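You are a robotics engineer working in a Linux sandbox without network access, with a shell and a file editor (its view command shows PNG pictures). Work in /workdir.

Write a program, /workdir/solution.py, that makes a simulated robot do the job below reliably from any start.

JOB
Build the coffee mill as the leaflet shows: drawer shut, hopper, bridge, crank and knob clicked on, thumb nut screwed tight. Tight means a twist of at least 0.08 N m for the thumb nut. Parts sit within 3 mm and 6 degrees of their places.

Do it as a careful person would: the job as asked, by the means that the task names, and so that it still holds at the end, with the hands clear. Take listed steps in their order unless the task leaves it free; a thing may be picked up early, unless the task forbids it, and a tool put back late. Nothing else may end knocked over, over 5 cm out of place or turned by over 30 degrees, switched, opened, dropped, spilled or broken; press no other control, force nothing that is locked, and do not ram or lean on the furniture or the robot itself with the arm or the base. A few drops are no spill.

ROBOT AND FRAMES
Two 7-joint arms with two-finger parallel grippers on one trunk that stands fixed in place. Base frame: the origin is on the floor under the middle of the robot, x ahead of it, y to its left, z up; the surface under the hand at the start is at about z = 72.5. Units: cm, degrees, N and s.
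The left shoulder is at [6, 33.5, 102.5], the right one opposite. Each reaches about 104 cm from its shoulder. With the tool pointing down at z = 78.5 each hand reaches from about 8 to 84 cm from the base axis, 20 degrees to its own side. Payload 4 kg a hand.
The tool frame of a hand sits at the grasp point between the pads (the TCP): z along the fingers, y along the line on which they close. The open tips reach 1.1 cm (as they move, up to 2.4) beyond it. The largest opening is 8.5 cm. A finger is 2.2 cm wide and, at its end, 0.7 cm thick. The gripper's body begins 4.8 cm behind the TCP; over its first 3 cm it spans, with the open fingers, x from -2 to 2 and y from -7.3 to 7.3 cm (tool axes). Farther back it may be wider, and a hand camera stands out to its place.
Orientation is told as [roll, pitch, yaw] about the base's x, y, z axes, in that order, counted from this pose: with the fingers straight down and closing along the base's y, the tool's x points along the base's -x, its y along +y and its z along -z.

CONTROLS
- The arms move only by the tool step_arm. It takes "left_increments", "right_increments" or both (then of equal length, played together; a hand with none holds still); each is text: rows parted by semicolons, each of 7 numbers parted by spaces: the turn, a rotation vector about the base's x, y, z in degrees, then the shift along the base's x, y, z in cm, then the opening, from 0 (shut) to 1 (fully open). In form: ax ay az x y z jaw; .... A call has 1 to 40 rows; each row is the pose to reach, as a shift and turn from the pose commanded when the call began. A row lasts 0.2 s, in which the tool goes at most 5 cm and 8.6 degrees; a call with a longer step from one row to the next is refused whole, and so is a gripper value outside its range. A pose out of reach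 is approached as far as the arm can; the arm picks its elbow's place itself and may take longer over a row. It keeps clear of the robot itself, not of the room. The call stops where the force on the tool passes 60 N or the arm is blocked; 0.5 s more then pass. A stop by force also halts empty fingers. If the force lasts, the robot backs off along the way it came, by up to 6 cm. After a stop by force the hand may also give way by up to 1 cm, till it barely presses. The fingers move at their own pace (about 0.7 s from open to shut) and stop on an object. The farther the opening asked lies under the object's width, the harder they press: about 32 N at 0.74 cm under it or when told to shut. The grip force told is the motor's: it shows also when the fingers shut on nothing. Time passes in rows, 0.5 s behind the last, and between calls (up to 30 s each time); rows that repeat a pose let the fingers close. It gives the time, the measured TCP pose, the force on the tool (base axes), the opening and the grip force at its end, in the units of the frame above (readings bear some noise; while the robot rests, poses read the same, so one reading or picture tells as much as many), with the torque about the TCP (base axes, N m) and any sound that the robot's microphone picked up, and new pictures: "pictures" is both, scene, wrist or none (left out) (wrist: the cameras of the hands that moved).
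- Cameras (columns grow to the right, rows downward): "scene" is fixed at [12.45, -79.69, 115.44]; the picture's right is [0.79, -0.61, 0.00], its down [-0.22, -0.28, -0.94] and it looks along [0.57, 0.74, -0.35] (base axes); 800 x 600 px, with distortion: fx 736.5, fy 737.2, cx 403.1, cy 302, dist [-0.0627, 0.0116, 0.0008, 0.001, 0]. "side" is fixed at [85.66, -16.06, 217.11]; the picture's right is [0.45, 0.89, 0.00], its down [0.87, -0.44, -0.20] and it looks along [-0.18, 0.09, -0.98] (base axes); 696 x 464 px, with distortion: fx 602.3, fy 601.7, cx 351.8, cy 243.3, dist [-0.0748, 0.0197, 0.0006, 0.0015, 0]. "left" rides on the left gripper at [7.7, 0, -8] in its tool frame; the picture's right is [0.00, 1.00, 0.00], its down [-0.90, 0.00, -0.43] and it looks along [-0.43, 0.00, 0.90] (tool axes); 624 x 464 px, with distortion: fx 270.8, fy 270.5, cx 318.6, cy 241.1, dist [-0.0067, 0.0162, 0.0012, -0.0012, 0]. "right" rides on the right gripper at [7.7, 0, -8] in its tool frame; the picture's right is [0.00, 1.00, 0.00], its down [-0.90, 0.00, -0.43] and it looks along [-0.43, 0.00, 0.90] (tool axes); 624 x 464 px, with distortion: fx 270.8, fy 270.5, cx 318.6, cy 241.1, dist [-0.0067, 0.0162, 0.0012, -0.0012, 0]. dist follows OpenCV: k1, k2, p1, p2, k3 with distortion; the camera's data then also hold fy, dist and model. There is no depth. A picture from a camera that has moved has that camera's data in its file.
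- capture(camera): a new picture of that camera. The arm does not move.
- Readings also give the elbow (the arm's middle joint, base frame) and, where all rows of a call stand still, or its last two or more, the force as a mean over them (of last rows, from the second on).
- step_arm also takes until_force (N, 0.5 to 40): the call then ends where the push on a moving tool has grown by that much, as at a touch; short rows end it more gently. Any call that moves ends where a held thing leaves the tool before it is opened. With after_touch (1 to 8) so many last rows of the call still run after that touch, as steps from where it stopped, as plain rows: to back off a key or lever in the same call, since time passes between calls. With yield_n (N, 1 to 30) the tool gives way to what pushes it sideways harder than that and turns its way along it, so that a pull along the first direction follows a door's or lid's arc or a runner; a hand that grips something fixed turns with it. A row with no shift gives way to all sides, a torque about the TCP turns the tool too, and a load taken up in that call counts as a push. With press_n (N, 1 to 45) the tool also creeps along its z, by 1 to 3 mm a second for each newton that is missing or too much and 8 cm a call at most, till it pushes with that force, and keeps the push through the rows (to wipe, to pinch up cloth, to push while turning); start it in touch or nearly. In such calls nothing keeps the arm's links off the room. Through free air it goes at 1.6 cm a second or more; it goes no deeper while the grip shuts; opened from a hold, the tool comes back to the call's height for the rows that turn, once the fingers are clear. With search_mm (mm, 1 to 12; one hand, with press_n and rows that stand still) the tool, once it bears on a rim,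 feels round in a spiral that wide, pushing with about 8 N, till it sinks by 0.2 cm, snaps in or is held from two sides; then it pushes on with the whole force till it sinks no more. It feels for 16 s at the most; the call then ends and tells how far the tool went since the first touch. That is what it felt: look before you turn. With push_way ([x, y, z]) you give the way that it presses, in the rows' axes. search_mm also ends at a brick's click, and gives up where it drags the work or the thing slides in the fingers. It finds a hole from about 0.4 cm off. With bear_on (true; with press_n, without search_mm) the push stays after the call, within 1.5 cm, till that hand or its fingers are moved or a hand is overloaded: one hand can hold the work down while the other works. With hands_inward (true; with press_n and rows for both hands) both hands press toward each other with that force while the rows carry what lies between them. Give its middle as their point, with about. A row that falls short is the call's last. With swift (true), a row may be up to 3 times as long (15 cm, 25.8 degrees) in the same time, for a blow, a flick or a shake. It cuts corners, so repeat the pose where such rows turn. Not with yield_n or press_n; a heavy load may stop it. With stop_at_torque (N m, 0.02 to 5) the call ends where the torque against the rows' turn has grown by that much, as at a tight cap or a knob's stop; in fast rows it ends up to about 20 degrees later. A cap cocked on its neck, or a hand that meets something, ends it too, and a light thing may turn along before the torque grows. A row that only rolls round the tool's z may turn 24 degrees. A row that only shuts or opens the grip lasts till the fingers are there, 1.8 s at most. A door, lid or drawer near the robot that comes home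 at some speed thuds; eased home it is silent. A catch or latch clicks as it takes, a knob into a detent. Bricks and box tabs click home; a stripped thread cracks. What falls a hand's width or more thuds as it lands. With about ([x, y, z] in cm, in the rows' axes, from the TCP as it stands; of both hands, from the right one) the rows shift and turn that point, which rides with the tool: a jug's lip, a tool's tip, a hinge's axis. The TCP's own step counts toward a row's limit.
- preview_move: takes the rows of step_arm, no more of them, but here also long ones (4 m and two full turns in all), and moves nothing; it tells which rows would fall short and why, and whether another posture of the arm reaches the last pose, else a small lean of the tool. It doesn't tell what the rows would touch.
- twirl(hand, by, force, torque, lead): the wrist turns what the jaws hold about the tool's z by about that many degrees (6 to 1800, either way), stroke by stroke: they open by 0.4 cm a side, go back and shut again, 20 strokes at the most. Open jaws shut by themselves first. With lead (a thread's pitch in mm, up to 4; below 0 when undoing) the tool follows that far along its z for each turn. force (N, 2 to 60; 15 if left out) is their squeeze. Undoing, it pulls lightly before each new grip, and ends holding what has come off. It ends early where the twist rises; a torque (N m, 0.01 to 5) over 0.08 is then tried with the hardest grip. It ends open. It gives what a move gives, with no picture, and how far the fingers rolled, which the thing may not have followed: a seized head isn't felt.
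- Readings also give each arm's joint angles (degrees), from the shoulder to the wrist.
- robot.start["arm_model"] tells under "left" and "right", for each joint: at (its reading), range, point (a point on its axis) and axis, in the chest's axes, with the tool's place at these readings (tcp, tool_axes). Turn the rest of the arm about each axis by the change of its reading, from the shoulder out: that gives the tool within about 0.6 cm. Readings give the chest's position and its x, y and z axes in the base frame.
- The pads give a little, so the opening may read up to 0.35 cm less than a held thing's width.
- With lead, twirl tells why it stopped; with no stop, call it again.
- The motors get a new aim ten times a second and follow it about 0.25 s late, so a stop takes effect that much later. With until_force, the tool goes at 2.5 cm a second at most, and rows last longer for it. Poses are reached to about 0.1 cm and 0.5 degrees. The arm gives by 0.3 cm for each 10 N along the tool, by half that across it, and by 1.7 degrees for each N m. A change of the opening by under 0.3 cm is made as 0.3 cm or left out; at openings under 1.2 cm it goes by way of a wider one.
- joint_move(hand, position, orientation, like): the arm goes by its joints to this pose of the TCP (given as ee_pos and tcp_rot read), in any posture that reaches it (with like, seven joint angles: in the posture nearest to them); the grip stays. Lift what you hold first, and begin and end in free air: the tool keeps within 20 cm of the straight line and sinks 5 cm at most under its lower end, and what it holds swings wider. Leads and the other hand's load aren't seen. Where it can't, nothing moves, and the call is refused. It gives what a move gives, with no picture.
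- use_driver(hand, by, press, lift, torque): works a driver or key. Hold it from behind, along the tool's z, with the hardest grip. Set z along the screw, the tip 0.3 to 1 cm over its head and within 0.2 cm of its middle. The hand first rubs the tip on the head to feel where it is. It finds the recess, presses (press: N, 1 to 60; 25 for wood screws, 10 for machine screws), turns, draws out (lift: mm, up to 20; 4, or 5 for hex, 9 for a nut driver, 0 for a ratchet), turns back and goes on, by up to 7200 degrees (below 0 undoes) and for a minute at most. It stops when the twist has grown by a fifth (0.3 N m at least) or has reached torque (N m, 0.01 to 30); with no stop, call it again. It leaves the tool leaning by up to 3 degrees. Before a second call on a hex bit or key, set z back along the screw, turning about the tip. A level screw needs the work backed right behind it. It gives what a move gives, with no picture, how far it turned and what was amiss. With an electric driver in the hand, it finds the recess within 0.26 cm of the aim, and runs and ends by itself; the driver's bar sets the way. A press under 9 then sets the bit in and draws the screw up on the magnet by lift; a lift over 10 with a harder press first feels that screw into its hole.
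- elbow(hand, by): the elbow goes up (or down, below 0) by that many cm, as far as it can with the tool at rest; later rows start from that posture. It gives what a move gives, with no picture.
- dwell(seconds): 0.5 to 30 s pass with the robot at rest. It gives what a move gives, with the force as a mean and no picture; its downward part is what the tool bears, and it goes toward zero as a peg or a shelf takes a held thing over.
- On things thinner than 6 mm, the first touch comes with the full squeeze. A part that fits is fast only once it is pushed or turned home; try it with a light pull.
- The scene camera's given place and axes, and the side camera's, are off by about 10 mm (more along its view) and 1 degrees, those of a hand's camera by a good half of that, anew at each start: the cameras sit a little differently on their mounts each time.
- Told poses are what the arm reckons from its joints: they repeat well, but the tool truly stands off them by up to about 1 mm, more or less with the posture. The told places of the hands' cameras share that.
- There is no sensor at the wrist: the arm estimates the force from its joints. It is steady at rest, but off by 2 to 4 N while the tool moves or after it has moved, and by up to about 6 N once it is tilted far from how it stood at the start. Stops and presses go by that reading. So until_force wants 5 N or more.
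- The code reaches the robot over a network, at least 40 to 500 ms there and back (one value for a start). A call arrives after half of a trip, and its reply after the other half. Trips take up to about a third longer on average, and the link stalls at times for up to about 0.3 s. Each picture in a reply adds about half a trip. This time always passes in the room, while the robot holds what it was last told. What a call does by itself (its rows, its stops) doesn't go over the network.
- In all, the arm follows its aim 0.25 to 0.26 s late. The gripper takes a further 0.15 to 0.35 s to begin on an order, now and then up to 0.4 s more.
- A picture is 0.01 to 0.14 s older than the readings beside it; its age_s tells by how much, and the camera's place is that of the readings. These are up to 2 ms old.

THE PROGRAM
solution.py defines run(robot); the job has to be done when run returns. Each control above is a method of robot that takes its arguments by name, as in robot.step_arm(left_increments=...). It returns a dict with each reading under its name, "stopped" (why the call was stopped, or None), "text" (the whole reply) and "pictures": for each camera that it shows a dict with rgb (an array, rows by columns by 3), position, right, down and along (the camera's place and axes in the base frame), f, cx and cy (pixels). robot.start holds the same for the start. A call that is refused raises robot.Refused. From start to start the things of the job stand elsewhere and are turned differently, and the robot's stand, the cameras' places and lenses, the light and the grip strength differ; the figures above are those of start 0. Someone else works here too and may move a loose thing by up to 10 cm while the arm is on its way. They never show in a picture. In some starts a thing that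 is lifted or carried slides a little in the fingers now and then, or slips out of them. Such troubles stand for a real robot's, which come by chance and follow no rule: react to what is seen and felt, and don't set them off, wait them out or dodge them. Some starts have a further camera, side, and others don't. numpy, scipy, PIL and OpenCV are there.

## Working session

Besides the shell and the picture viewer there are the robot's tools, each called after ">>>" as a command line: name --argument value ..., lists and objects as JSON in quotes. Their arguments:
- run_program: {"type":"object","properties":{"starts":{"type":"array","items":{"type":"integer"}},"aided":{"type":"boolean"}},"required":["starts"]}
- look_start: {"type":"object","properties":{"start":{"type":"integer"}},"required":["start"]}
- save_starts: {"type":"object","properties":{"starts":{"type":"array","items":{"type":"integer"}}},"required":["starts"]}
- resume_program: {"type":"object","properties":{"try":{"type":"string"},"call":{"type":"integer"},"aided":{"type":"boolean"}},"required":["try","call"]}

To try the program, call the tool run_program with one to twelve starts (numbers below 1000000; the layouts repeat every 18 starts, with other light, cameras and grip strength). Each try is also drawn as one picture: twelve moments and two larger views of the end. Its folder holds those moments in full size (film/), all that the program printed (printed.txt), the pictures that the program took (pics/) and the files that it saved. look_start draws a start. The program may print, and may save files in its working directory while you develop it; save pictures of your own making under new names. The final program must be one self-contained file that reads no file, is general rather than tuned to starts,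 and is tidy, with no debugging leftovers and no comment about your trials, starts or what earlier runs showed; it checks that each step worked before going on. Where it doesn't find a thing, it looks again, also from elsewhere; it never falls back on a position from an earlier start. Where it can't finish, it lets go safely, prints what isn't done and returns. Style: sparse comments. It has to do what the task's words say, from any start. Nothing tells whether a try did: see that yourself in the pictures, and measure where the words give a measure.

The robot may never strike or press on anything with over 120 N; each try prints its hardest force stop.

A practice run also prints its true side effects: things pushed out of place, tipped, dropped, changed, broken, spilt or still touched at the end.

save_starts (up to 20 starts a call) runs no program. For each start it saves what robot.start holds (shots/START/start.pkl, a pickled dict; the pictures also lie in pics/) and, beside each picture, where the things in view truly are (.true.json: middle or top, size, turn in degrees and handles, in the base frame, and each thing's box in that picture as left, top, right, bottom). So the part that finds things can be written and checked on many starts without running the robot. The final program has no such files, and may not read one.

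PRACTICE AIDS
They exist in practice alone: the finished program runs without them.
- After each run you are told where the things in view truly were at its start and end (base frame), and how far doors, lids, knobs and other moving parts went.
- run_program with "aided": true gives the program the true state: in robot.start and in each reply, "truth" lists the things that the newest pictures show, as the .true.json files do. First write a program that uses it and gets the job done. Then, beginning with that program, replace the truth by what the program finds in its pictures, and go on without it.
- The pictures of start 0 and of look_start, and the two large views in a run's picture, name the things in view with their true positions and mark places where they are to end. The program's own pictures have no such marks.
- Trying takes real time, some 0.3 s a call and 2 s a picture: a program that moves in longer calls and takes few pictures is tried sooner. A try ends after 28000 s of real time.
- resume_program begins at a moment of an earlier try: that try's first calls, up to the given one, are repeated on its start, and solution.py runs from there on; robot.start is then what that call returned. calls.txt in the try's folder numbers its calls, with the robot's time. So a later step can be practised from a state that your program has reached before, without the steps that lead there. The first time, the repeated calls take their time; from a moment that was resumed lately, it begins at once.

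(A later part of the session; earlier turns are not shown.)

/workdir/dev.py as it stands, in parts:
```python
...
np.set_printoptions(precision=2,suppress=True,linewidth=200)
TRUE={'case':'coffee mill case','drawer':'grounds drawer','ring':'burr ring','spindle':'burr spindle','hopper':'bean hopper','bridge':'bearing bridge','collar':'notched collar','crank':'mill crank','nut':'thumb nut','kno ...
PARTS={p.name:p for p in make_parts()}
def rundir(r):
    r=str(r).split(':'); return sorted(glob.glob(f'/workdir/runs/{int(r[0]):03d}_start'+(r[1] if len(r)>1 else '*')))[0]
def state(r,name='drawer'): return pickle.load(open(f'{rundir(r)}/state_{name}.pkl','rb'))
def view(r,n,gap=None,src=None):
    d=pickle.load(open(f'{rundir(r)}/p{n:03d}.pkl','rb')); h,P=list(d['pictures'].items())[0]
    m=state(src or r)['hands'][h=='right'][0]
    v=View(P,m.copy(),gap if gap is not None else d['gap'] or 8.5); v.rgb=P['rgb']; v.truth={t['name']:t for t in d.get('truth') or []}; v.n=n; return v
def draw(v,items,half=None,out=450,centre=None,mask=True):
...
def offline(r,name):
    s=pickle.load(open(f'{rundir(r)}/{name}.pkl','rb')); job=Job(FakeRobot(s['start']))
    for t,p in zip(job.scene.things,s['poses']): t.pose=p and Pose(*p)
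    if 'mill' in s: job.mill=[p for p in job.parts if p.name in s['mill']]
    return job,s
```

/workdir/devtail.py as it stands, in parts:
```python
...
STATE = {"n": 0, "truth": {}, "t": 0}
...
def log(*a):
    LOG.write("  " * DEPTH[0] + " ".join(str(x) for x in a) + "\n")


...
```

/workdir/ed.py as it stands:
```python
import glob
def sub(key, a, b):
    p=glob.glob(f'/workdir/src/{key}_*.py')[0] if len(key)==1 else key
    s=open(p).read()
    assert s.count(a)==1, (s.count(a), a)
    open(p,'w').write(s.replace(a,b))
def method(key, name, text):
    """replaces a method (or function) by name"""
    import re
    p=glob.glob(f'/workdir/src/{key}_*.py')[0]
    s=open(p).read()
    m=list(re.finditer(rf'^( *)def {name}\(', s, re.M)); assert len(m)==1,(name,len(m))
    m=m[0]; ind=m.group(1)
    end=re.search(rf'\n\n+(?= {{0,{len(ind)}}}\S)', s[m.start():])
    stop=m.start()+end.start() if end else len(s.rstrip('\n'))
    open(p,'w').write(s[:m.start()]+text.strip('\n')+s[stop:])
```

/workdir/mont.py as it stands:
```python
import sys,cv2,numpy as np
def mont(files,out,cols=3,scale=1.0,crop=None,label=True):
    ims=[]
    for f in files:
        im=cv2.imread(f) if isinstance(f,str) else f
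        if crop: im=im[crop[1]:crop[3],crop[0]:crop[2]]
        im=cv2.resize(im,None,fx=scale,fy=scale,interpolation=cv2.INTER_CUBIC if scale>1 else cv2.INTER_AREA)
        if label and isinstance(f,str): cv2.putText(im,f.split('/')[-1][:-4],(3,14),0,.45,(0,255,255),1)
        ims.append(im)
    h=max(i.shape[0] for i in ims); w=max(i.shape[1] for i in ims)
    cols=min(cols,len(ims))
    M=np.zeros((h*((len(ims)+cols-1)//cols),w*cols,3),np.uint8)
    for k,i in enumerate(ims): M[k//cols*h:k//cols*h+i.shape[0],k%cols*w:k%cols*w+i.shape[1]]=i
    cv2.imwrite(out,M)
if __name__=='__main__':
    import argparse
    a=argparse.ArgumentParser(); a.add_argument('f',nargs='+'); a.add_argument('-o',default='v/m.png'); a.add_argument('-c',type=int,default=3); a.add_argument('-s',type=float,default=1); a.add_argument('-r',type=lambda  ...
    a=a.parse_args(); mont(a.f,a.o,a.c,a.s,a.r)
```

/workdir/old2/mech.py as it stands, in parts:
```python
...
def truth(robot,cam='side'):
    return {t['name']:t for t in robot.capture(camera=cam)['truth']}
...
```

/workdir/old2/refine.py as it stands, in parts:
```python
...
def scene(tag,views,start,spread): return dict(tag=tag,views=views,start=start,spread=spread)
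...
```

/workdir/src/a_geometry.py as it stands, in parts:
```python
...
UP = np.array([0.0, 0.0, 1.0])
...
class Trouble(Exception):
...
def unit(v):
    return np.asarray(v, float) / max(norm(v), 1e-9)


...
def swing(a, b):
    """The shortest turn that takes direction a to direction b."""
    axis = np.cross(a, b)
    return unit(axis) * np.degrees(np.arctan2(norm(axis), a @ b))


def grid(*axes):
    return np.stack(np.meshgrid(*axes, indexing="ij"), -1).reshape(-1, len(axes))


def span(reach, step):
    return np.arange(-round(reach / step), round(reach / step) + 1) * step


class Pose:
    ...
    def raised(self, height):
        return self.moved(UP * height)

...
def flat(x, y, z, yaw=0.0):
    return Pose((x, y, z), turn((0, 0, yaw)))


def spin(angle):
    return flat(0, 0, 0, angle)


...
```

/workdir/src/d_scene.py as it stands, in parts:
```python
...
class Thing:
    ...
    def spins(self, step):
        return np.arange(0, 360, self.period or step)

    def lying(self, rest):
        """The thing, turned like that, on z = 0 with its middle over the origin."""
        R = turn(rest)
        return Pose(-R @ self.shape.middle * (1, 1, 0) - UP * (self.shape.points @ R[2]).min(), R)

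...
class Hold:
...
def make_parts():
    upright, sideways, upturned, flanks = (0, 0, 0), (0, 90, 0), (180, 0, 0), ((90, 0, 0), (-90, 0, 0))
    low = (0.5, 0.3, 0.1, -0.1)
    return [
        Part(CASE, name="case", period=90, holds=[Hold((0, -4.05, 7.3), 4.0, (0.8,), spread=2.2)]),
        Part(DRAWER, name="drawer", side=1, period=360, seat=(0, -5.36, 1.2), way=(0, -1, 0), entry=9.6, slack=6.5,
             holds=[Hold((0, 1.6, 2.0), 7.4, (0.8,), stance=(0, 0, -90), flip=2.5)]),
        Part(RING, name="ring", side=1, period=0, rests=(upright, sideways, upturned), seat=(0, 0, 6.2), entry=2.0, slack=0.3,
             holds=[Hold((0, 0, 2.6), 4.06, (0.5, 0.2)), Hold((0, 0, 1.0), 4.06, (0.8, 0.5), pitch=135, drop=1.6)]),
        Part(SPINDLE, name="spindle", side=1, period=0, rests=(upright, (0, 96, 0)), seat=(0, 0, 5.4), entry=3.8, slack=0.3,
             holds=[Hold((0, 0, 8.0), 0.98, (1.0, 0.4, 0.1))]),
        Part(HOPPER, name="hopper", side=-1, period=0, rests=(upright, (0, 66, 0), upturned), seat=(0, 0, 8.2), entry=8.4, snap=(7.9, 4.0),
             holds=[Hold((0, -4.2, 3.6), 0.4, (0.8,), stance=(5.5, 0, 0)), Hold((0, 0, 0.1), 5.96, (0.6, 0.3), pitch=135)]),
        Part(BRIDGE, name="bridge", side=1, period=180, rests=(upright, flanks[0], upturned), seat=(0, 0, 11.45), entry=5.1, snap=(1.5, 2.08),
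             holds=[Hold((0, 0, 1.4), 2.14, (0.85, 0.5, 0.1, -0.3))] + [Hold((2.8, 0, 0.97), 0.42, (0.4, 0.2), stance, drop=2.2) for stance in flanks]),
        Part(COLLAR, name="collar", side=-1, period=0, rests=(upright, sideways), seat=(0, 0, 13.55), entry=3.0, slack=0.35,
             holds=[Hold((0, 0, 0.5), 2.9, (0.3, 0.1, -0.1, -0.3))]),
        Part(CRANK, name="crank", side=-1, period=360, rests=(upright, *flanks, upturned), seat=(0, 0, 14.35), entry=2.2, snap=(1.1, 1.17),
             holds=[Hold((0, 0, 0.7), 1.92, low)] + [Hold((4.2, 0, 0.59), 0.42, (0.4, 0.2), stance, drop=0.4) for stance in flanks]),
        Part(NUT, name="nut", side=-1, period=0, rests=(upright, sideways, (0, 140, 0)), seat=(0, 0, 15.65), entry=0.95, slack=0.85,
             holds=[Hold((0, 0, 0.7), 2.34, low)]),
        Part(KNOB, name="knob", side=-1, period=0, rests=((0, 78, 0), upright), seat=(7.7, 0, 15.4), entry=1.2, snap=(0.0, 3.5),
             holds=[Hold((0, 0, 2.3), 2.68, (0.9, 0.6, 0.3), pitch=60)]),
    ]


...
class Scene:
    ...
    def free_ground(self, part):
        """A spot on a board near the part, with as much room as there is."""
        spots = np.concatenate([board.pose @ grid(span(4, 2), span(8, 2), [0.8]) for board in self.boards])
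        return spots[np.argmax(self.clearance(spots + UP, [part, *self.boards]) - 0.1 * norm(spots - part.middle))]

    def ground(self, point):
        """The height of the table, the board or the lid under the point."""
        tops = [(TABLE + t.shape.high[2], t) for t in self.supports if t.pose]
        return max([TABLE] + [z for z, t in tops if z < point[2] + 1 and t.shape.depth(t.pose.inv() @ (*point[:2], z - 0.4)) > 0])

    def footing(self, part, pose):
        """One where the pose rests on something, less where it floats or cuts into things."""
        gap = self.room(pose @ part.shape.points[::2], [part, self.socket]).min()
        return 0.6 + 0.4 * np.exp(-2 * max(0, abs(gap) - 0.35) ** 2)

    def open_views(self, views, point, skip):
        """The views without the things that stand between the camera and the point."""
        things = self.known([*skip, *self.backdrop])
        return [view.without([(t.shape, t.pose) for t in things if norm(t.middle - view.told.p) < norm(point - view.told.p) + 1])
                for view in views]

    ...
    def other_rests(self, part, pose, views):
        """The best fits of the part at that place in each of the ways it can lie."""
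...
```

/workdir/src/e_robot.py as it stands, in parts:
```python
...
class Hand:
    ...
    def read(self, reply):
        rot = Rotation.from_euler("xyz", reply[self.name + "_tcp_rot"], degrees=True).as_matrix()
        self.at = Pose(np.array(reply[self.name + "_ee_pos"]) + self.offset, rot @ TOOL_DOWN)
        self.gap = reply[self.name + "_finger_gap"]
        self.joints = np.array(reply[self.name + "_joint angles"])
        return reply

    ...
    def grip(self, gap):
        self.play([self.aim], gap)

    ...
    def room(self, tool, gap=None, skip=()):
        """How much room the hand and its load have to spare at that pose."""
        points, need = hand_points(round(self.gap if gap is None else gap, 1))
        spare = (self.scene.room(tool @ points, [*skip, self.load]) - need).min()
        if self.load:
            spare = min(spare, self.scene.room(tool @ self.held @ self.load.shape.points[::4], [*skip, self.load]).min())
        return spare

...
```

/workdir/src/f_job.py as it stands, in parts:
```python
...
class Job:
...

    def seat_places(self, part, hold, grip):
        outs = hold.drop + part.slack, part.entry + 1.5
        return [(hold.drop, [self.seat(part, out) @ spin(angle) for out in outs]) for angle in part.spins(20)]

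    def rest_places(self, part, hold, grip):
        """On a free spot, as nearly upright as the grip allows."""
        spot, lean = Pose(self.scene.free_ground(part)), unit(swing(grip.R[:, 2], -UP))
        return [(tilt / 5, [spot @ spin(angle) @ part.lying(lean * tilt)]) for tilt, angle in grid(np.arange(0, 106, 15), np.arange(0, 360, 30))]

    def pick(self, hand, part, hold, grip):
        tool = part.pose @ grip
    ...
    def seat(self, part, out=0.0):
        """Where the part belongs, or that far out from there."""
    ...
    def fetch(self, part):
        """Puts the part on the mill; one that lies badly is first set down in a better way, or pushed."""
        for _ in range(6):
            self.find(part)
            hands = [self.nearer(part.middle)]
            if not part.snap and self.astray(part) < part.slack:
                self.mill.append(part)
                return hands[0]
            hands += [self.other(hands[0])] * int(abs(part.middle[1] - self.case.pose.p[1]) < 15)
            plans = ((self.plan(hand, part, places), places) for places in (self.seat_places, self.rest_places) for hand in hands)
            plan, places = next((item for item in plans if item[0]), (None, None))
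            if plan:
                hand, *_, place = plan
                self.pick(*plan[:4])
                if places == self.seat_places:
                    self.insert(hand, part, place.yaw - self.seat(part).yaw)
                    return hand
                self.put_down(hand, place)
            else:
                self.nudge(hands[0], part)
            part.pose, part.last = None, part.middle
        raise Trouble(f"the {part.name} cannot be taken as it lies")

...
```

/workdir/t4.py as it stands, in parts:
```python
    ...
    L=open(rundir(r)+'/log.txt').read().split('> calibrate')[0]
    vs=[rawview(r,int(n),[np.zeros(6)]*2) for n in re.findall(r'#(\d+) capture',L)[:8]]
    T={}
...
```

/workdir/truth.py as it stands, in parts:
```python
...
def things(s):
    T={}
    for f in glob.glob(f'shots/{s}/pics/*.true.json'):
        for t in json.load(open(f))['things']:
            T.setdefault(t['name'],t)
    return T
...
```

```bash
cd /workdir && cat > pl.sh <<'E'
#!/bin/bash
# plans of a part: pl.sh run part next
d=$(ls -d runs/${1/:/_start}* | head -1)
sed -n "/STATE $2/,/STATE ${3:-XXX}/p" $d/log.txt | awk '/^ *#[0-9]+/{n=$1} /< find |< plan \[|> put_down|> nudge|^ *! |DROPPED|< plan_push/{print n, $0}' | sed 's/  */ /g; s/ cpu [0-9.]*//; s/, / /g; s/\] pose <[^>]*>/]/' | cut -c1-150
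E
chmod +x pl.sh; ./pl.sh 042:82 crank nut | head -40
```

```text
#688 < find pose <53.66 -23.79 73.36 y3.3 t0.5> ERR [0.03 0.12 0.03] tilt 0/0
#688 < plan [right crank H1.92 <0.55 0.00 2.74 y0.0 t165.0> <44.94 -16.54 87.30 y-90.3 t0.0>]
#696 DROPPED crank [48.58 -29.35 89.59]
#696 ! fetch: the crank was dropped on purpose
#696 ! mount: the crank was dropped on purpose
#713 < find pose <48.00 -24.14 74.48 y98.5 t179.4> ERR [-0.04 0.15 -1.06] tilt 179/0
#713 > nudge right crank
#713 < plan_push [<50.77 -25.10 76.04 y-0.0 t155.0> <50.77 -29.10 76.04 y-0.0 t155.0>]
#730 < find pose <47.37 -24.82 74.45 y92.9 t179.3> ERR [-0.1 0.12 -1.09] tilt 179/0
#730 < plan [right crank H1.92 <0.65 0.00 -1.72 y0.0 t15.0> <48.67 -33.24 74.53 y-90.0 t105.0>]
#736 > put_down right <48.67 -33.24 74.53 y-90.0 t105.0>
#752 < find pose <48.67 -31.24 74.53 y-5.3 t177.3> ERR [-0.02 0.15 -1.04] tilt 177/3
#752 < plan [right crank H1.92 <-0.60 0.00 -1.53 y180.0 t15.0> <47.65 -32.96 81.47 y60.0 t75.0>]
#759 > put_down right <47.65 -32.96 81.47 y60.0 t75.0>
#775 < find pose <43.89 -39.37 74.63 y-139.2 t172.7> ERR [-0.04 0.16 0.01] tilt 173/173
#775 < plan [right crank H1.92 <-0.60 0.00 -1.53 y180.0 t15.0> <45.77 -35.07 81.47 y60.0 t75.0>]
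#782 > put_down right <45.77 -35.07 81.47 y60.0 t75.0>
#799 < find pose <42.06 -40.36 74.47 y162.4 t179.0> ERR [-0.06 0.15 -1.08] tilt 179/0
#799 > nudge right crank
#799 < plan_push [<41.60 -36.50 76.02 y0.0 t180.0> <45.60 -36.50 76.02 y0.0 t180.0>]
#816 < find pose <43.75 -41.01 74.50 y135.5 t179.0> ERR [-0.1 0.13 -1.05] tilt 179/0
#816 < plan [right crank H1.92 <0.65 0.00 -1.72 y0.0 t15.0> <49.00 -39.23 74.53 y-90.0 t105.0>]
#822 > put_down right <49.00 -39.23 74.53 y-90.0 t105.0>
#826 ! fetch: the crank cannot be taken as it lies
#826 ! mount: the crank cannot be taken as it lies
#843 < find pose <49.03 -37.06 74.51 y-176.2 t178.8> ERR [-0.07 0.08 -1.04] tilt 179/0
#843 < plan [right crank H1.92 <0.65 0.00 -1.72 y0.0 t15.0> <49.80 -34.96 74.53 y-60.0 t105.0>]
#849 > put_down right <49.80 -34.96 74.53 y-60.0 t105.0>
#864 < find pose <48.67 -33.01 74.49 y-110.7 t179.4> ERR [-0.03 0.12 -1.05] tilt 179/0
#864 < plan [right crank H1.92 <-0.60 0.00 -1.53 y0.0 t15.0> <47.22 -32.26 81.78 y120.0 t90.0>]
#870 > put_down right <47.22 -32.26 81.78 y120.0 t90.0>
#886 < find pose <38.72 -35.97 74.31 y29.8 t91.1> ERR [-0.09 0.2 0.02] tilt 91/90
#886 < plan [right crank H0.42 <3.68 1.94 0.59 y15.0 t90.0> <45.15 -27.54 75.21 y-90.0 t45.0>]
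#892 > put_down right <45.15 -27.54 75.21 y-90.0 t45.0>
#907 < find pose <44.30 -27.40 74.25 y-84.6 t90.9> ERR [-0.07 0.14 -0.03] tilt 91/90
#907 < plan [right crank H0.42 <4.72 1.94 0.59 y165.0 t90.0> <43.82 -27.89 73.98 y-60.0 t45.0>]
#913 > put_down right <43.82 -27.89 73.98 y-60.0 t45.0>
#928 < find pose <43.20 -28.26 74.25 y-65.7 t90.6> ERR [0.01 0.17 -0.03] tilt 91/90
#928 < plan [right crank H0.42 <4.72 1.94 0.59 y165.0 t90.0> <45.70 -27.94 73.98 y-90.0 t45.0>]
#934 > put_down right <45.70 -27.94 73.98 y-90.0 t45.0>
```

```bash
cd /workdir && ./pl.sh 042:81 crank nut | head -24;  ./pl.sh 042:81 crank nut | tail -12; echo; ./pl.sh 042:84 crank nut | head -60
```

```text
#617 < find pose <74.04 -38.86 73.30 y-167.1 t0.0> ERR [0.07 0.0 0.0] tilt 0/0
#617 < plan [right crank H1.92 <0.00 0.00 2.61 y0.0 t180.0> <59.04 -6.21 87.30 y-89.3 t0.0>]
#625 DROPPED crank [64.65 -31.28 82.92]
#625 ! fetch: the crank was dropped on purpose
#625 ! mount: the crank was dropped on purpose
#642 < find pose <70.14 -31.60 74.45 y-169.1 t176.9> ERR [0.05 -0.02 -1.09] tilt 177/0
#642 < plan [right crank H1.92 <-0.00 0.00 -1.41 y180.0 t0.0> <65.51 -34.87 81.78 y30.0 t90.0>]
#648 > put_down right <65.51 -34.87 81.78 y30.0 t90.0>
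#663 < find pose <56.51 -38.72 74.64 y-175.0 t172.9> ERR [0.08 -0.04 0.01] tilt 173/173
#663 < plan [right crank H1.92 <1.25 0.00 -1.47 y0.0 t30.0> <60.61 -36.72 74.26 y-90.0 t90.0>]
#669 > put_down right <60.61 -36.72 74.26 y-90.0 t90.0>
#684 < find pose <60.67 -31.94 74.48 y-169.5 t177.5> ERR [0.01 -0.04 -1.01] tilt 177/0
#684 < plan [right crank H1.92 <-0.65 0.00 -1.72 y180.0 t15.0> <58.22 -36.14 81.47 y90.0 t75.0>]
#691 > put_down right <58.22 -36.14 81.47 y90.0 t75.0>
#706 < find pose <55.28 -43.38 74.54 y-153.4 t179.0> ERR [0.0 -0.08 -1.02] tilt 179/0
#706 < plan [right crank H1.92 <-1.25 0.00 -1.47 y0.0 t30.0> <55.68 -34.72 81.47 y-60.0 t75.0>]
#712 > put_down right <55.68 -34.72 81.47 y-60.0 t75.0>
#727 < find pose <52.13 -28.32 74.66 y77.0 t172.4> ERR [0.07 -0.12 0.03] tilt 172/173
#727 > nudge right crank
#727 < plan_push [<51.12 -31.78 76.65 y0.0 t180.0> <55.12 -31.78 76.65 y0.0 t180.0>]
#744 < find pose <54.03 -27.38 74.31 y-58.3 t89.7> ERR [0.14 -0.04 0.05] tilt 90/90
#744 < plan [right crank H0.42 <4.72 1.94 0.59 y165.0 t90.0> <61.75 -33.25 73.98 y-150.0 t45.0>]
#750 > put_down right <61.75 -33.25 73.98 y-150.0 t45.0>
#754 ! fetch: the crank cannot be taken as it lies
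#1446 > put_down right <58.22 -36.14 81.47 y90.0 t75.0>
#1461 < find pose <55.61 -43.55 74.54 y-178.3 t179.0> ERR [0.05 -0.02 -1.01] tilt 179/0
#1461 < plan [right crank H1.92 <-1.25 0.00 -1.47 y0.0 t30.0> <56.70 -38.52 81.47 y90.0 t75.0>]
#1467 > put_down right <56.70 -38.52 81.47 y90.0 t75.0>
#1483 < find pose <56.55 -45.88 73.91 y-104.6 t167.6> ERR [-0.04 0.03 0.04] tilt 168/168
#1483 < plan [right crank H1.92 <1.77 0.00 -1.07 y0.0 t45.0> <56.66 -36.56 74.23 y-120.0 t75.0>]
#1489 > put_down right <56.66 -36.56 74.23 y-120.0 t75.0>
#1504 < find pose <53.59 -40.55 74.71 y-44.0 t172.9> ERR [0.05 -0.03 0.07] tilt 173/173
#1504 < plan [right crank H1.92 <1.77 0.00 -1.07 y0.0 t45.0> <56.75 -36.56 74.23 y-60.0 t75.0>]
#1510 > put_down right <56.75 -36.56 74.23 y-60.0 t75.0>
#1525 < find pose <57.21 -37.65 73.34 y-55.0 t3.5> ERR [-0.0 0.02 0.01] tilt 4/4
#1525 < plan [right crank H1.92 <0.00 0.00 2.61 y0.0 t180.0> <59.04 -6.25 87.30 y-89.1 t0.0>]

#644 < find pose <56.50 -13.18 73.30 y159.4 t0.0> ERR [0.08 0.14 0.0] tilt 0/0
#644 < plan [right crank H1.92 <0.00 0.00 2.61 y0.0 t180.0> <51.00 8.53 87.30 y-90.1 t0.0>]
#651 ! fetch: the crank slipped out of the fingers
#651 ! mount: the crank slipped out of the fingers
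#670 < find pose <57.60 -7.82 74.48 y175.2 t177.5> ERR [0.13 0.13 -1.05] tilt 177/0
#670 < plan [right crank H1.92 <-0.65 0.00 -1.72 y180.0 t15.0> <53.64 -10.66 81.47 y60.0 t75.0>]
#676 > put_down right <53.64 -10.66 81.47 y60.0 t75.0>
#695 < find pose <50.54 -17.33 74.66 y-91.9 t172.7> ERR [0.11 0.11 0.04] tilt 173/173
#695 < plan [right crank H1.92 <-0.60 0.00 -1.53 y180.0 t15.0> <53.01 -14.61 81.47 y60.0 t75.0>]
#701 > put_down right <53.01 -14.61 81.47 y60.0 t75.0>
#701 ! put_down: the right hand found no free way
#701 ! fetch: the right hand found no free way
#701 ! mount: the right hand found no free way
#701 > put_down right <50.54 -17.33 74.66 y-91.9 t172.7>
#718 < find pose <50.62 -17.35 74.64 y-93.3 t172.7> ERR [0.16 0.11 0.01] tilt 173/173
#718 < plan [right crank H1.92 <-0.60 0.00 -1.53 y180.0 t15.0> <53.01 -14.61 81.47 y60.0 t75.0>]
#725 > put_down right <53.01 -14.61 81.47 y60.0 t75.0>
#743 < find pose <48.98 -19.95 74.50 y-49.1 t179.2> ERR [0.07 0.09 -1.04] tilt 179/0
#743 < plan [right crank H1.92 <0.65 0.00 -1.72 y0.0 t15.0> <54.03 -14.88 74.53 y-90.0 t105.0>]
#749 > put_down right <54.03 -14.88 74.53 y-90.0 t105.0>
#766 < find pose <54.14 -12.75 74.50 y-161.4 t179.2> ERR [0.08 0.1 -1.05] tilt 179/0
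#766 < plan [right crank H1.92 <-0.60 0.00 -1.53 y180.0 t15.0> <53.64 -10.66 81.47 y60.0 t75.0>]
#772 > put_down right <53.64 -10.66 81.47 y60.0 t75.0>
#772 ! put_down: the right hand found no free way
#772 ! fetch: the right hand found no free way
#772 ! mount: the right hand found no free way
#772 > put_down right <54.14 -12.75 74.50 y-161.4 t179.2>
#789 < find pose <54.22 -12.71 74.51 y-155.6 t179.1> ERR [0.06 0.13 -1.04] tilt 179/0
#789 < plan [right crank H1.92 <-0.60 0.00 -1.53 y180.0 t15.0> <53.64 -10.66 81.47 y60.0 t75.0>]
#795 > put_down right <53.64 -10.66 81.47 y60.0 t75.0>
#812 < find pose <50.15 -17.19 74.63 y-92.9 t172.8> ERR [0.1 0.1 0.0] tilt 173/173
#812 < plan [right crank H1.92 <-0.60 0.00 -1.53 y180.0 t15.0> <53.01 -14.61 81.47 y60.0 t75.0>]
#819 > put_down right <53.01 -14.61 81.47 y60.0 t75.0>
#836 < find pose <50.18 -20.03 74.50 y-29.7 t179.0> ERR [0.13 0.09 -1.05] tilt 179/0
#836 < plan [right crank H1.92 <-0.65 0.00 -1.72 y180.0 t15.0> <53.01 -14.61 81.47 y60.0 t75.0>]
#843 > put_down right <53.01 -14.61 81.47 y60.0 t75.0>
#861 < find pose <49.82 -21.24 74.60 y-88.8 t172.8> ERR [0.14 0.12 -0.03] tilt 173/173
#861 < plan [right crank H1.92 <-0.65 0.00 -1.72 y180.0 t15.0> <53.01 -14.61 81.47 y60.0 t75.0>]
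#868 > put_down right <53.01 -14.61 81.47 y60.0 t75.0>
#886 < find pose <49.71 -20.00 74.54 y-19.4 t179.1> ERR [0.08 0.19 -1.0] tilt 179/0
#886 < plan [right crank H1.92 <-1.25 0.00 -1.47 y180.0 t30.0> <52.62 -15.30 80.61 y60.0 t60.0>]
#893 > put_down right <52.62 -15.30 80.61 y60.0 t60.0>
#910 < find pose <50.43 -20.06 74.63 y-98.9 t172.9> ERR [0.06 0.09 -0.01] tilt 173/173
#910 < plan [right crank H1.92 <-0.60 0.00 -1.53 y180.0 t15.0> <53.01 -14.61 81.47 y60.0 t75.0>]
#917 > put_down right <53.01 -14.61 81.47 y60.0 t75.0>
#922 ! fetch: the crank cannot be taken as it lies
#922 ! mount: the crank cannot be taken as it lies
#941 < find pose <49.61 -20.31 74.47 y-53.3 t179.0> ERR [0.1 0.16 -1.08] tilt 179/0
#941 < plan [right crank H1.92 <0.65 0.00 -1.72 y0.0 t15.0> <55.05 -14.61 74.53 y-60.0 t105.0>]
#947 > put_down right <55.05 -14.61 74.53 y-60.0 t105.0>
#962 < find pose <54.10 -12.76 74.51 y-96.1 t179.3> ERR [0.11 0.08 -1.04] tilt 179/0
#962 < plan [right crank H1.92 <-0.60 0.00 -1.53 y180.0 t15.0> <53.64 -10.66 81.47 y60.0 t75.0>]
#969 > put_down right <53.64 -10.66 81.47 y60.0 t75.0>
#987 < find pose <49.98 -17.22 74.63 y-140.3 t172.9> ERR [0.05 0.16 -0.01] tilt 173/173
#987 < plan [right crank H1.92 <-0.60 0.00 -1.53 y180.0 t15.0> <53.01 -14.61 81.47 y60.0 t75.0>]
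#993 > put_down right <53.01 -14.61 81.47 y60.0 t75.0>
#993 ! put_down: the right hand found no free way
#993 ! fetch: the right hand found no free way
#993 ! mount: the right hand found no free way
#993 > put_down right <49.98 -17.22 74.63 y-140.3 t172.9>
```

```bash
cd /workdir && cat > t.py <<'E'
from ed import *
method('d','footing','''    def footing(self, part, pose):
        """One where the pose rests on something, less where it floats or has sunk into things."""
        points = pose @ part.shape.points[::2]
        sunk = next((h for h in span(1.5, 0.1) if self.room(points + (h - 0.2) * UP, [part, self.socket]).min() > -0.25), 1.5)
        return 0.5 + 0.5 * np.exp(-4 * max(0, abs(sunk) - 0.35) ** 2)
''')
sub('d','Hold((4.2, 0, 0.59), 0.42, (0.4, 0.2), stance, drop=0.4)','Hold((5.4, 0, 0.59), 0.42, (0.4, 0.2), stance, drop=0.4)')
method('f','seat_places','''    def seat_places(self, part, hold, grip):
        """The crank may go on pointing anywhere, as it can be turned afterwards."""
        outs = hold.drop + part.slack, part.entry + 1.5
        turns = [(abs(a) / 45, a) for a in range(-180, 180, 30)] if part is self.crank else [(0, a) for a in part.spins(20)]
        return [(hold.drop + cost, [self.seat(part, out) @ spin(angle) for out in outs]) for cost, angle in turns]
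''')
method('f','rest_places','''    def rest_places(self, part, hold, grip):
        """On or just over a free spot, as nearly upright as the grip allows."""
        spot, lean = Pose(self.scene.free_ground(part)), unit(swing(grip.R[:, 2], -UP))
        return [(tilt / 5 + 1.5 * lift, [spot.raised(lift) @ spin(angle) @ part.lying(lean * tilt)])
                for tilt, lift, angle in grid(np.arange(0, 106, 15), (0, 1.5, 3), np.arange(0, 360, 30))]
''')
sub('f','''            part.pose, part.last = None, part.middle
        raise Trouble(f"the {part.name} cannot be taken as it lies")''','''            part.pose, part.last, self.boldness = None, part.middle, min(2.5, self.boldness + 0.3)
        raise Trouble(f"the {part.name} cannot be taken as it lies")''')
E
python t.py; cat > t2.py <<'E'
from dev import *
import re
r='42:82'
log=open(rundir(r)+'/log.txt').read(); log=log[log.index('STATE crank'):]
s=state(r,'crank')
k=0
for m in re.finditer(r'> inspect right crank <(\S+) (\S+) (\S+) y(\S+) t(\S+)>(.*?)< inspect (\[.*?\])',log,re.S):
    ns=[int(n) for n in re.findall(r'#(\d+) capture',m[6])]
    job,_=offline(r,'state_crank'); part=job.crank
    vs=[view(r,n,src=r) for n in ns]; t=vs[-1].truth['mill crank']
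    x,y,z,yaw,tilt=map(float,m.groups()[:5])
    guess=flat(*t['centre'][:2],job.scene.ground((*t['centre'][:2],73)),t['yaw'])@part.lying((0,0,0))
    vs=job.scene.open_views(vs,np.array(t['centre']),[part,job.scene.socket]); t0=time.time()
    fits=sorted(job.scene.other_rests(part,guess,vs),key=lambda f:-f[1])
    print(ns,'true tilt',t['tilt'],[(round(p.tilt),round(sc,2),round(job.scene.footing(part,p),2)) for p,sc in fits[:5]],round(time.time()-t0))
    k+=1
    if k>11: break
E
OMP_NUM_THREADS=1 python t2.py 2>&1 | sed 's/np.float64//g'
```

```text
[686, 688] true tilt 0 [(179, (0.63), (1.0)), (1, (0.62), (1.0)), (125, (0.41), (1.0)), (4, (0.4), (1.0)), (69, (0.27), (0.81))] 4
[711, 713] true tilt 0 [(0, (0.67), (1.0)), (172, (0.5), (1.0)), (0, (0.46), (1.0)), (31, (0.44), (1.0)), (179, (0.37), (0.55))] 3
[728, 730] true tilt 0 [(0, (0.67), (1.0)), (0, (0.47), (1.0)), (179, (0.38), (0.55)), (103, (0.35), (1.0)), (178, (0.28), (0.55))] 3
[750, 752] true tilt 3 [(177, (0.69), (1.0)), (2, (0.67), (1.0)), (5, (0.45), (1.0)), (119, (0.37), (1.0)), (98, (0.35), (1.0))] 3
[773, 775] true tilt 173 [(173, (0.77), (1.0)), (8, (0.7), (1.0)), (6, (0.45), (1.0)), (129, (0.38), (0.96)), (165, (0.35), (0.72))] 3
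[797, 799] true tilt 0 [(0, (0.69), (1.0)), (0, (0.43), (1.0)), (179, (0.39), (0.55)), (94, (0.29), (0.89)), (178, (0.28), (0.59))] 3
[814, 816] true tilt 0 [(0, (0.69), (1.0)), (7, (0.43), (1.0)), (179, (0.38), (0.55)), (173, (0.3), (0.65)), (91, (0.3), (0.96))] 3
[841, 843] true tilt 0 [(0, (0.7), (1.0)), (0, (0.44), (1.0)), (179, (0.4), (0.55)), (97, (0.3), (1.0)), (175, (0.25), (0.55))] 3
[862, 864] true tilt 0 [(0, (0.73), (1.0)), (0, (0.47), (1.0)), (179, (0.41), (0.55)), (84, (0.4), (1.0)), (97, (0.4), (1.0))] 4
[884, 886] true tilt 90 [(91, (0.64), (1.0)), (89, (0.6), (1.0)), (89, (0.47), (1.0)), (91, (0.32), (0.65)), (175, (0.32), (1.0))] 3
[905, 907] true tilt 90 [(91, (0.68), (1.0)), (89, (0.64), (1.0)), (91, (0.48), (1.0)), (89, (0.46), (1.0)), (163, (0.36), (0.96))] 3
[926, 928] true tilt 90 [(91, (0.68), (1.0)), (90, (0.64), (1.0)), (90, (0.48), (1.0)), (89, (0.47), (1.0)), (136, (0.44), (1.0))] 3
```

```bash
cd /workdir && for s in 81 82 84; do echo "== $s"; awk '/> find /{p=$3} /DROPPED/{d=1} /STATE/{d=0} /< find /&&d&&p!="crank"{print p, $0}' runs/042_start$s/log.txt | sed 's/  */ /g; s/ cpu [0-9.]*//; s/, / /g; s/< find pose//'; grep "< measure" runs/042_start$s/log.txt | grep -v lean | grep -oE "tilt [0-9]+/[0-9]+" | tr '\n' ' '; echo; done; cat > t2.py <<'E'
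from dev import *
r='42:82'; ims=[]
for n in (686,688,750,752,773,775,884,886):
    v=view(r,n); t=v.truth['mill crank']
    ims.append(draw(v,[],half=95,out=330,centre=t['centre'],mask=False))
mont(ims,'v/m.png',4)
E
python t2.py
```

```text
== 81
drawer  <46.40 11.30 73.30 y-109.6 t0.0> ERR [0.06 -0.06 -0.03] tilt 0/0
ring  <59.15 10.70 73.19 y-17.8 t0.4> ERR [-0.06 -0.0 -0.11] tilt 0/0
spindle  <61.26 0.97 73.71 y-172.0 t79.2> ERR [-0.6 -0.76 1.35] tilt 79/96
spindle  <61.88 1.96 73.98 y-158.5 t96.2> ERR [-0.03 -0.01 -0.03] tilt 96/96
spindle  <58.29 2.00 74.00 y-141.3 t96.8> ERR [0.02 -0.03 -0.05] tilt 97/96
hopper  <60.64 -18.55 72.98 y-9.7 t10.5> ERR [0.07 -0.09 -0.06] tilt 11/10
bridge  <61.31 4.83 73.56 y86.0 t3.6> ERR [-0.05 -0.02 -0.0] tilt 4/2
collar  <61.24 -32.32 73.30 y-80.6 t0.0> ERR [0.04 -0.02 -0.0] tilt 0/0
nut  <47.99 -23.66 73.30 y11.7 t0.0> ERR [0.09 -0.06 -0.01] tilt 0/0
knob  <53.92 -27.20 74.22 y-21.6 t78.6> ERR [0.12 -0.11 0.06] tilt 79/78
tilt 0/3 tilt 0/0 tilt 0/0 tilt 0/0 tilt 1/0 tilt 1/0 tilt 0/0 tilt 0/0 tilt 0/0 tilt 0/0 tilt 0/0 tilt 0/1 tilt 0/1 tilt 0/1 tilt 0/1 tilt 0/1 tilt 0/1 tilt 0/1 tilt 0/0 
== 82
drawer  <52.23 17.01 73.93 y-91.5 t9.7> ERR [-0.02 0.06 -0.16] tilt 10/10
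drawer  <41.27 -4.08 72.50 y-92.0 t0.0> ERR [-0.08 0.01 -0.03] tilt 0/0
drawer  <43.48 -3.04 72.44 y-91.1 t0.3> ERR [-0.06 -0.01 -0.1] tilt 0/0
drawer  <45.74 -1.95 72.50 y-90.0 t0.0> ERR [-0.01 0.06 -0.03] tilt 0/0
ring  <41.96 3.98 75.60 y-155.5 t178.5> ERR [-0.1 -0.03 0.1] tilt 178/0
ring  <42.57 11.32 75.35 y81.5 t88.2> ERR [-0.13 -0.03 -0.0] tilt 88/90
spindle  <50.95 -0.88 73.95 y-129.3 t95.7> ERR [-0.01 0.07 -0.01] tilt 96/96
spindle  <49.22 0.55 73.93 y-92.4 t95.6> ERR [-0.1 -0.01 -0.02] tilt 96/96
spindle  <49.03 16.09 74.74 y-86.9 t96.2> ERR [-0.01 0.07 -0.06] tilt 96/96
hopper  <60.16 -40.47 73.30 y-16.6 t0.0> ERR [-0.04 0.13 0.0] tilt 0/0
bridge  <47.48 9.04 73.30 y30.7 t0.0> ERR [-0.12 0.04 0.04] tilt 0/0
collar  <45.27 -27.23 73.23 y-34.0 t11.4> ERR [-0.03 0.05 -0.08] tilt 11/0
tilt 0/0 tilt 0/3 tilt 0/0 tilt 0/0 tilt 0/0 tilt 0/0 tilt 0/0 tilt 0/0 tilt 0/0 tilt 0/0 
== 84
drawer  <33.98 18.52 72.50 y-86.3 t0.0> ERR [0.03 0.13 -0.02] tilt 0/0
ring  <49.02 29.16 73.17 y13.4 t0.4> ERR [-0.09 0.06 -0.13] tilt 0/0
spindle  <56.57 23.29 74.00 y-130.5 t98.7> ERR [0.09 0.07 -0.24] tilt 99/96
spindle  <54.50 24.40 74.18 y-151.4 t100.6> ERR [0.05 0.06 -0.24] tilt 101/96
spindle  <54.28 24.06 73.93 y177.5 t95.4> ERR [0.05 0.06 0.01] tilt 95/96
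spindle  <49.05 32.31 74.86 y-95.9 t97.7> ERR [-0.14 0.1 0.01] tilt 98/97
hopper  <59.82 -4.48 73.30 y1.9 t0.0> ERR [0.13 0.12 0.0] tilt 0/0
bridge  <58.30 34.80 73.30 y146.6 t0.0> ERR [-0.1 0.1 0.04] tilt 0/0
collar  <49.08 -20.96 73.30 y11.7 t0.0> ERR [0.08 0.14 -0.0] tilt 0/0
nut  <51.62 -3.60 73.30 y56.0 t0.0> ERR [0.12 0.1 -0.01] tilt 0/0
knob  <47.75 -2.69 74.24 y-164.2 t78.7> ERR [0.06 0.13 0.08] tilt 79/78
tilt 0/3 tilt 0/0 tilt 0/0 tilt 0/0 tilt 1/0 tilt 1/0 tilt 0/0 tilt 0/0 tilt 0/0 tilt 0/1 tilt 0/0 tilt 0/0 tilt 0/0 tilt 0/0 tilt 0/0 tilt 0/1 tilt 0/1 tilt 0/1 tilt 0/0 
```

View /workdir/v/m.png

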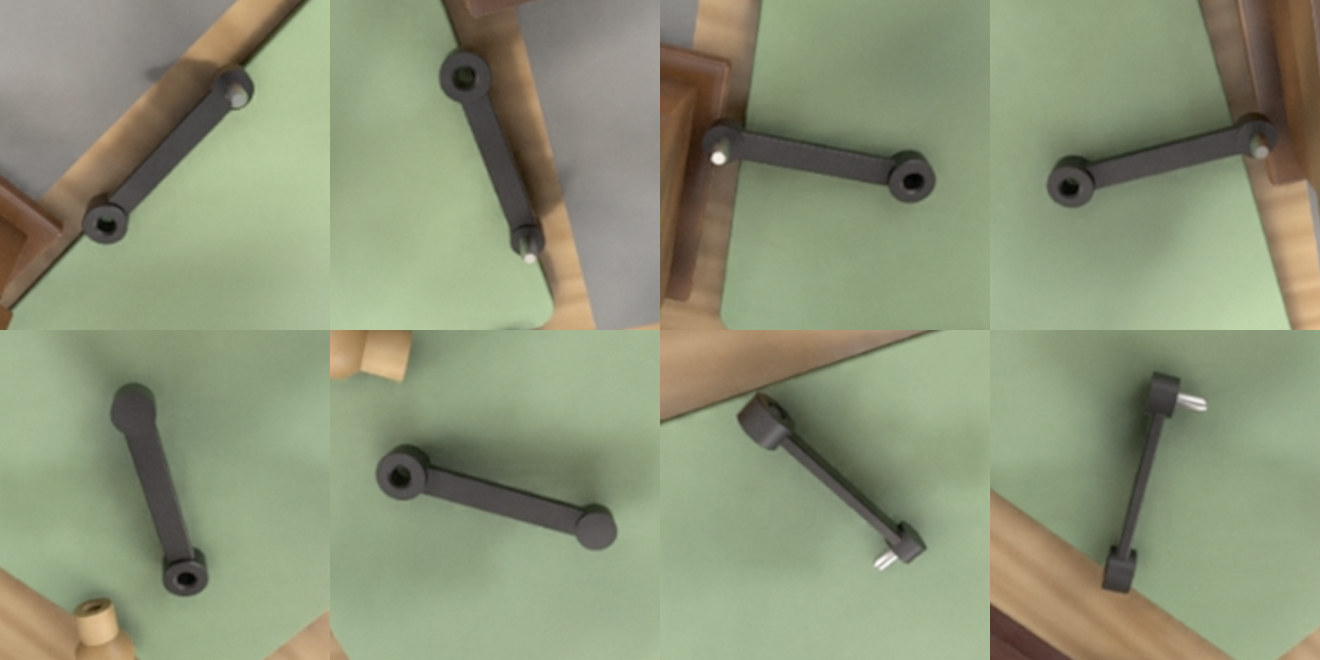

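```bash
cd /workdir && cat > t2.py <<'E'
from dev import *
import re
ims=[]
for r,ks in (('42:82',(1,2)),('42:81',(1,)),('42:84',(1,))):
    log=open(rundir(r)+'/log.txt').read(); log=log[log.index('STATE ring'):log.index('STATE spindle')]
    ms=list(re.finditer(r'> inspect \w+ ring (.*?)< inspect (\[.*?\])',log,re.S))
    print(r,[(re.findall(r'#(\d+) capture',m[1]),m[2]) for m in ms])
    for k in ks:
        for n in re.findall(r'#(\d+) capture',ms[k][1]):
            v=view(r,int(n)); t=v.truth['burr ring']
            ims.append(draw(v,[],half=52,out=330,centre=t['centre'],mask=False))
mont(ims,'v/m.png',4)
E
python t2.py
```

```text
42:82 [(['289', '291'], '[<37.00 21.99 73.17 y34.8 t0.4> 0.72]'), (['316', '318'], '[<41.96 3.98 75.60 y-155.5 t178.5> 0.43]'), (['320', '322'], '[<41.99 3.96 75.60 y-155.9 t179.2> 0.42]'), (['360', '362'], '[<41.99 3.96 72.50 y44.6 t0.0> 0.37]'), (['366', '368'], '[<46.75 -23.81 75.07 y81.9 t100.9> 0.27]'), (['370', '372'], '[<62.94 -39.36 74.73 y-83.3 t88.3> 0.12]'), (['374', '376'], '[<78.40 -9.08 75.19 y-23.4 t75.8> 0.22]'), (['397', '399'], '[<42.57 11.32 75.35 y81.5 t88.2> 0.74]')]
42:81 [(['152', '154'], '[<56.88 14.59 72.30 y-8.6 t4.2> 0.02]'), (['162', '164'], '[<60.20 28.45 72.94 y21.1 t18.1> 0.57]'), (['189', '191'], '[<59.15 10.70 73.19 y-17.8 t0.4> 0.72]')]
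42:84 [(['146', '148'], '[<46.55 43.19 73.15 y13.1 t0.7> 0.71]'), (['171', '173'], '[<49.02 29.16 73.17 y13.4 t0.4> 0.71]')]
```

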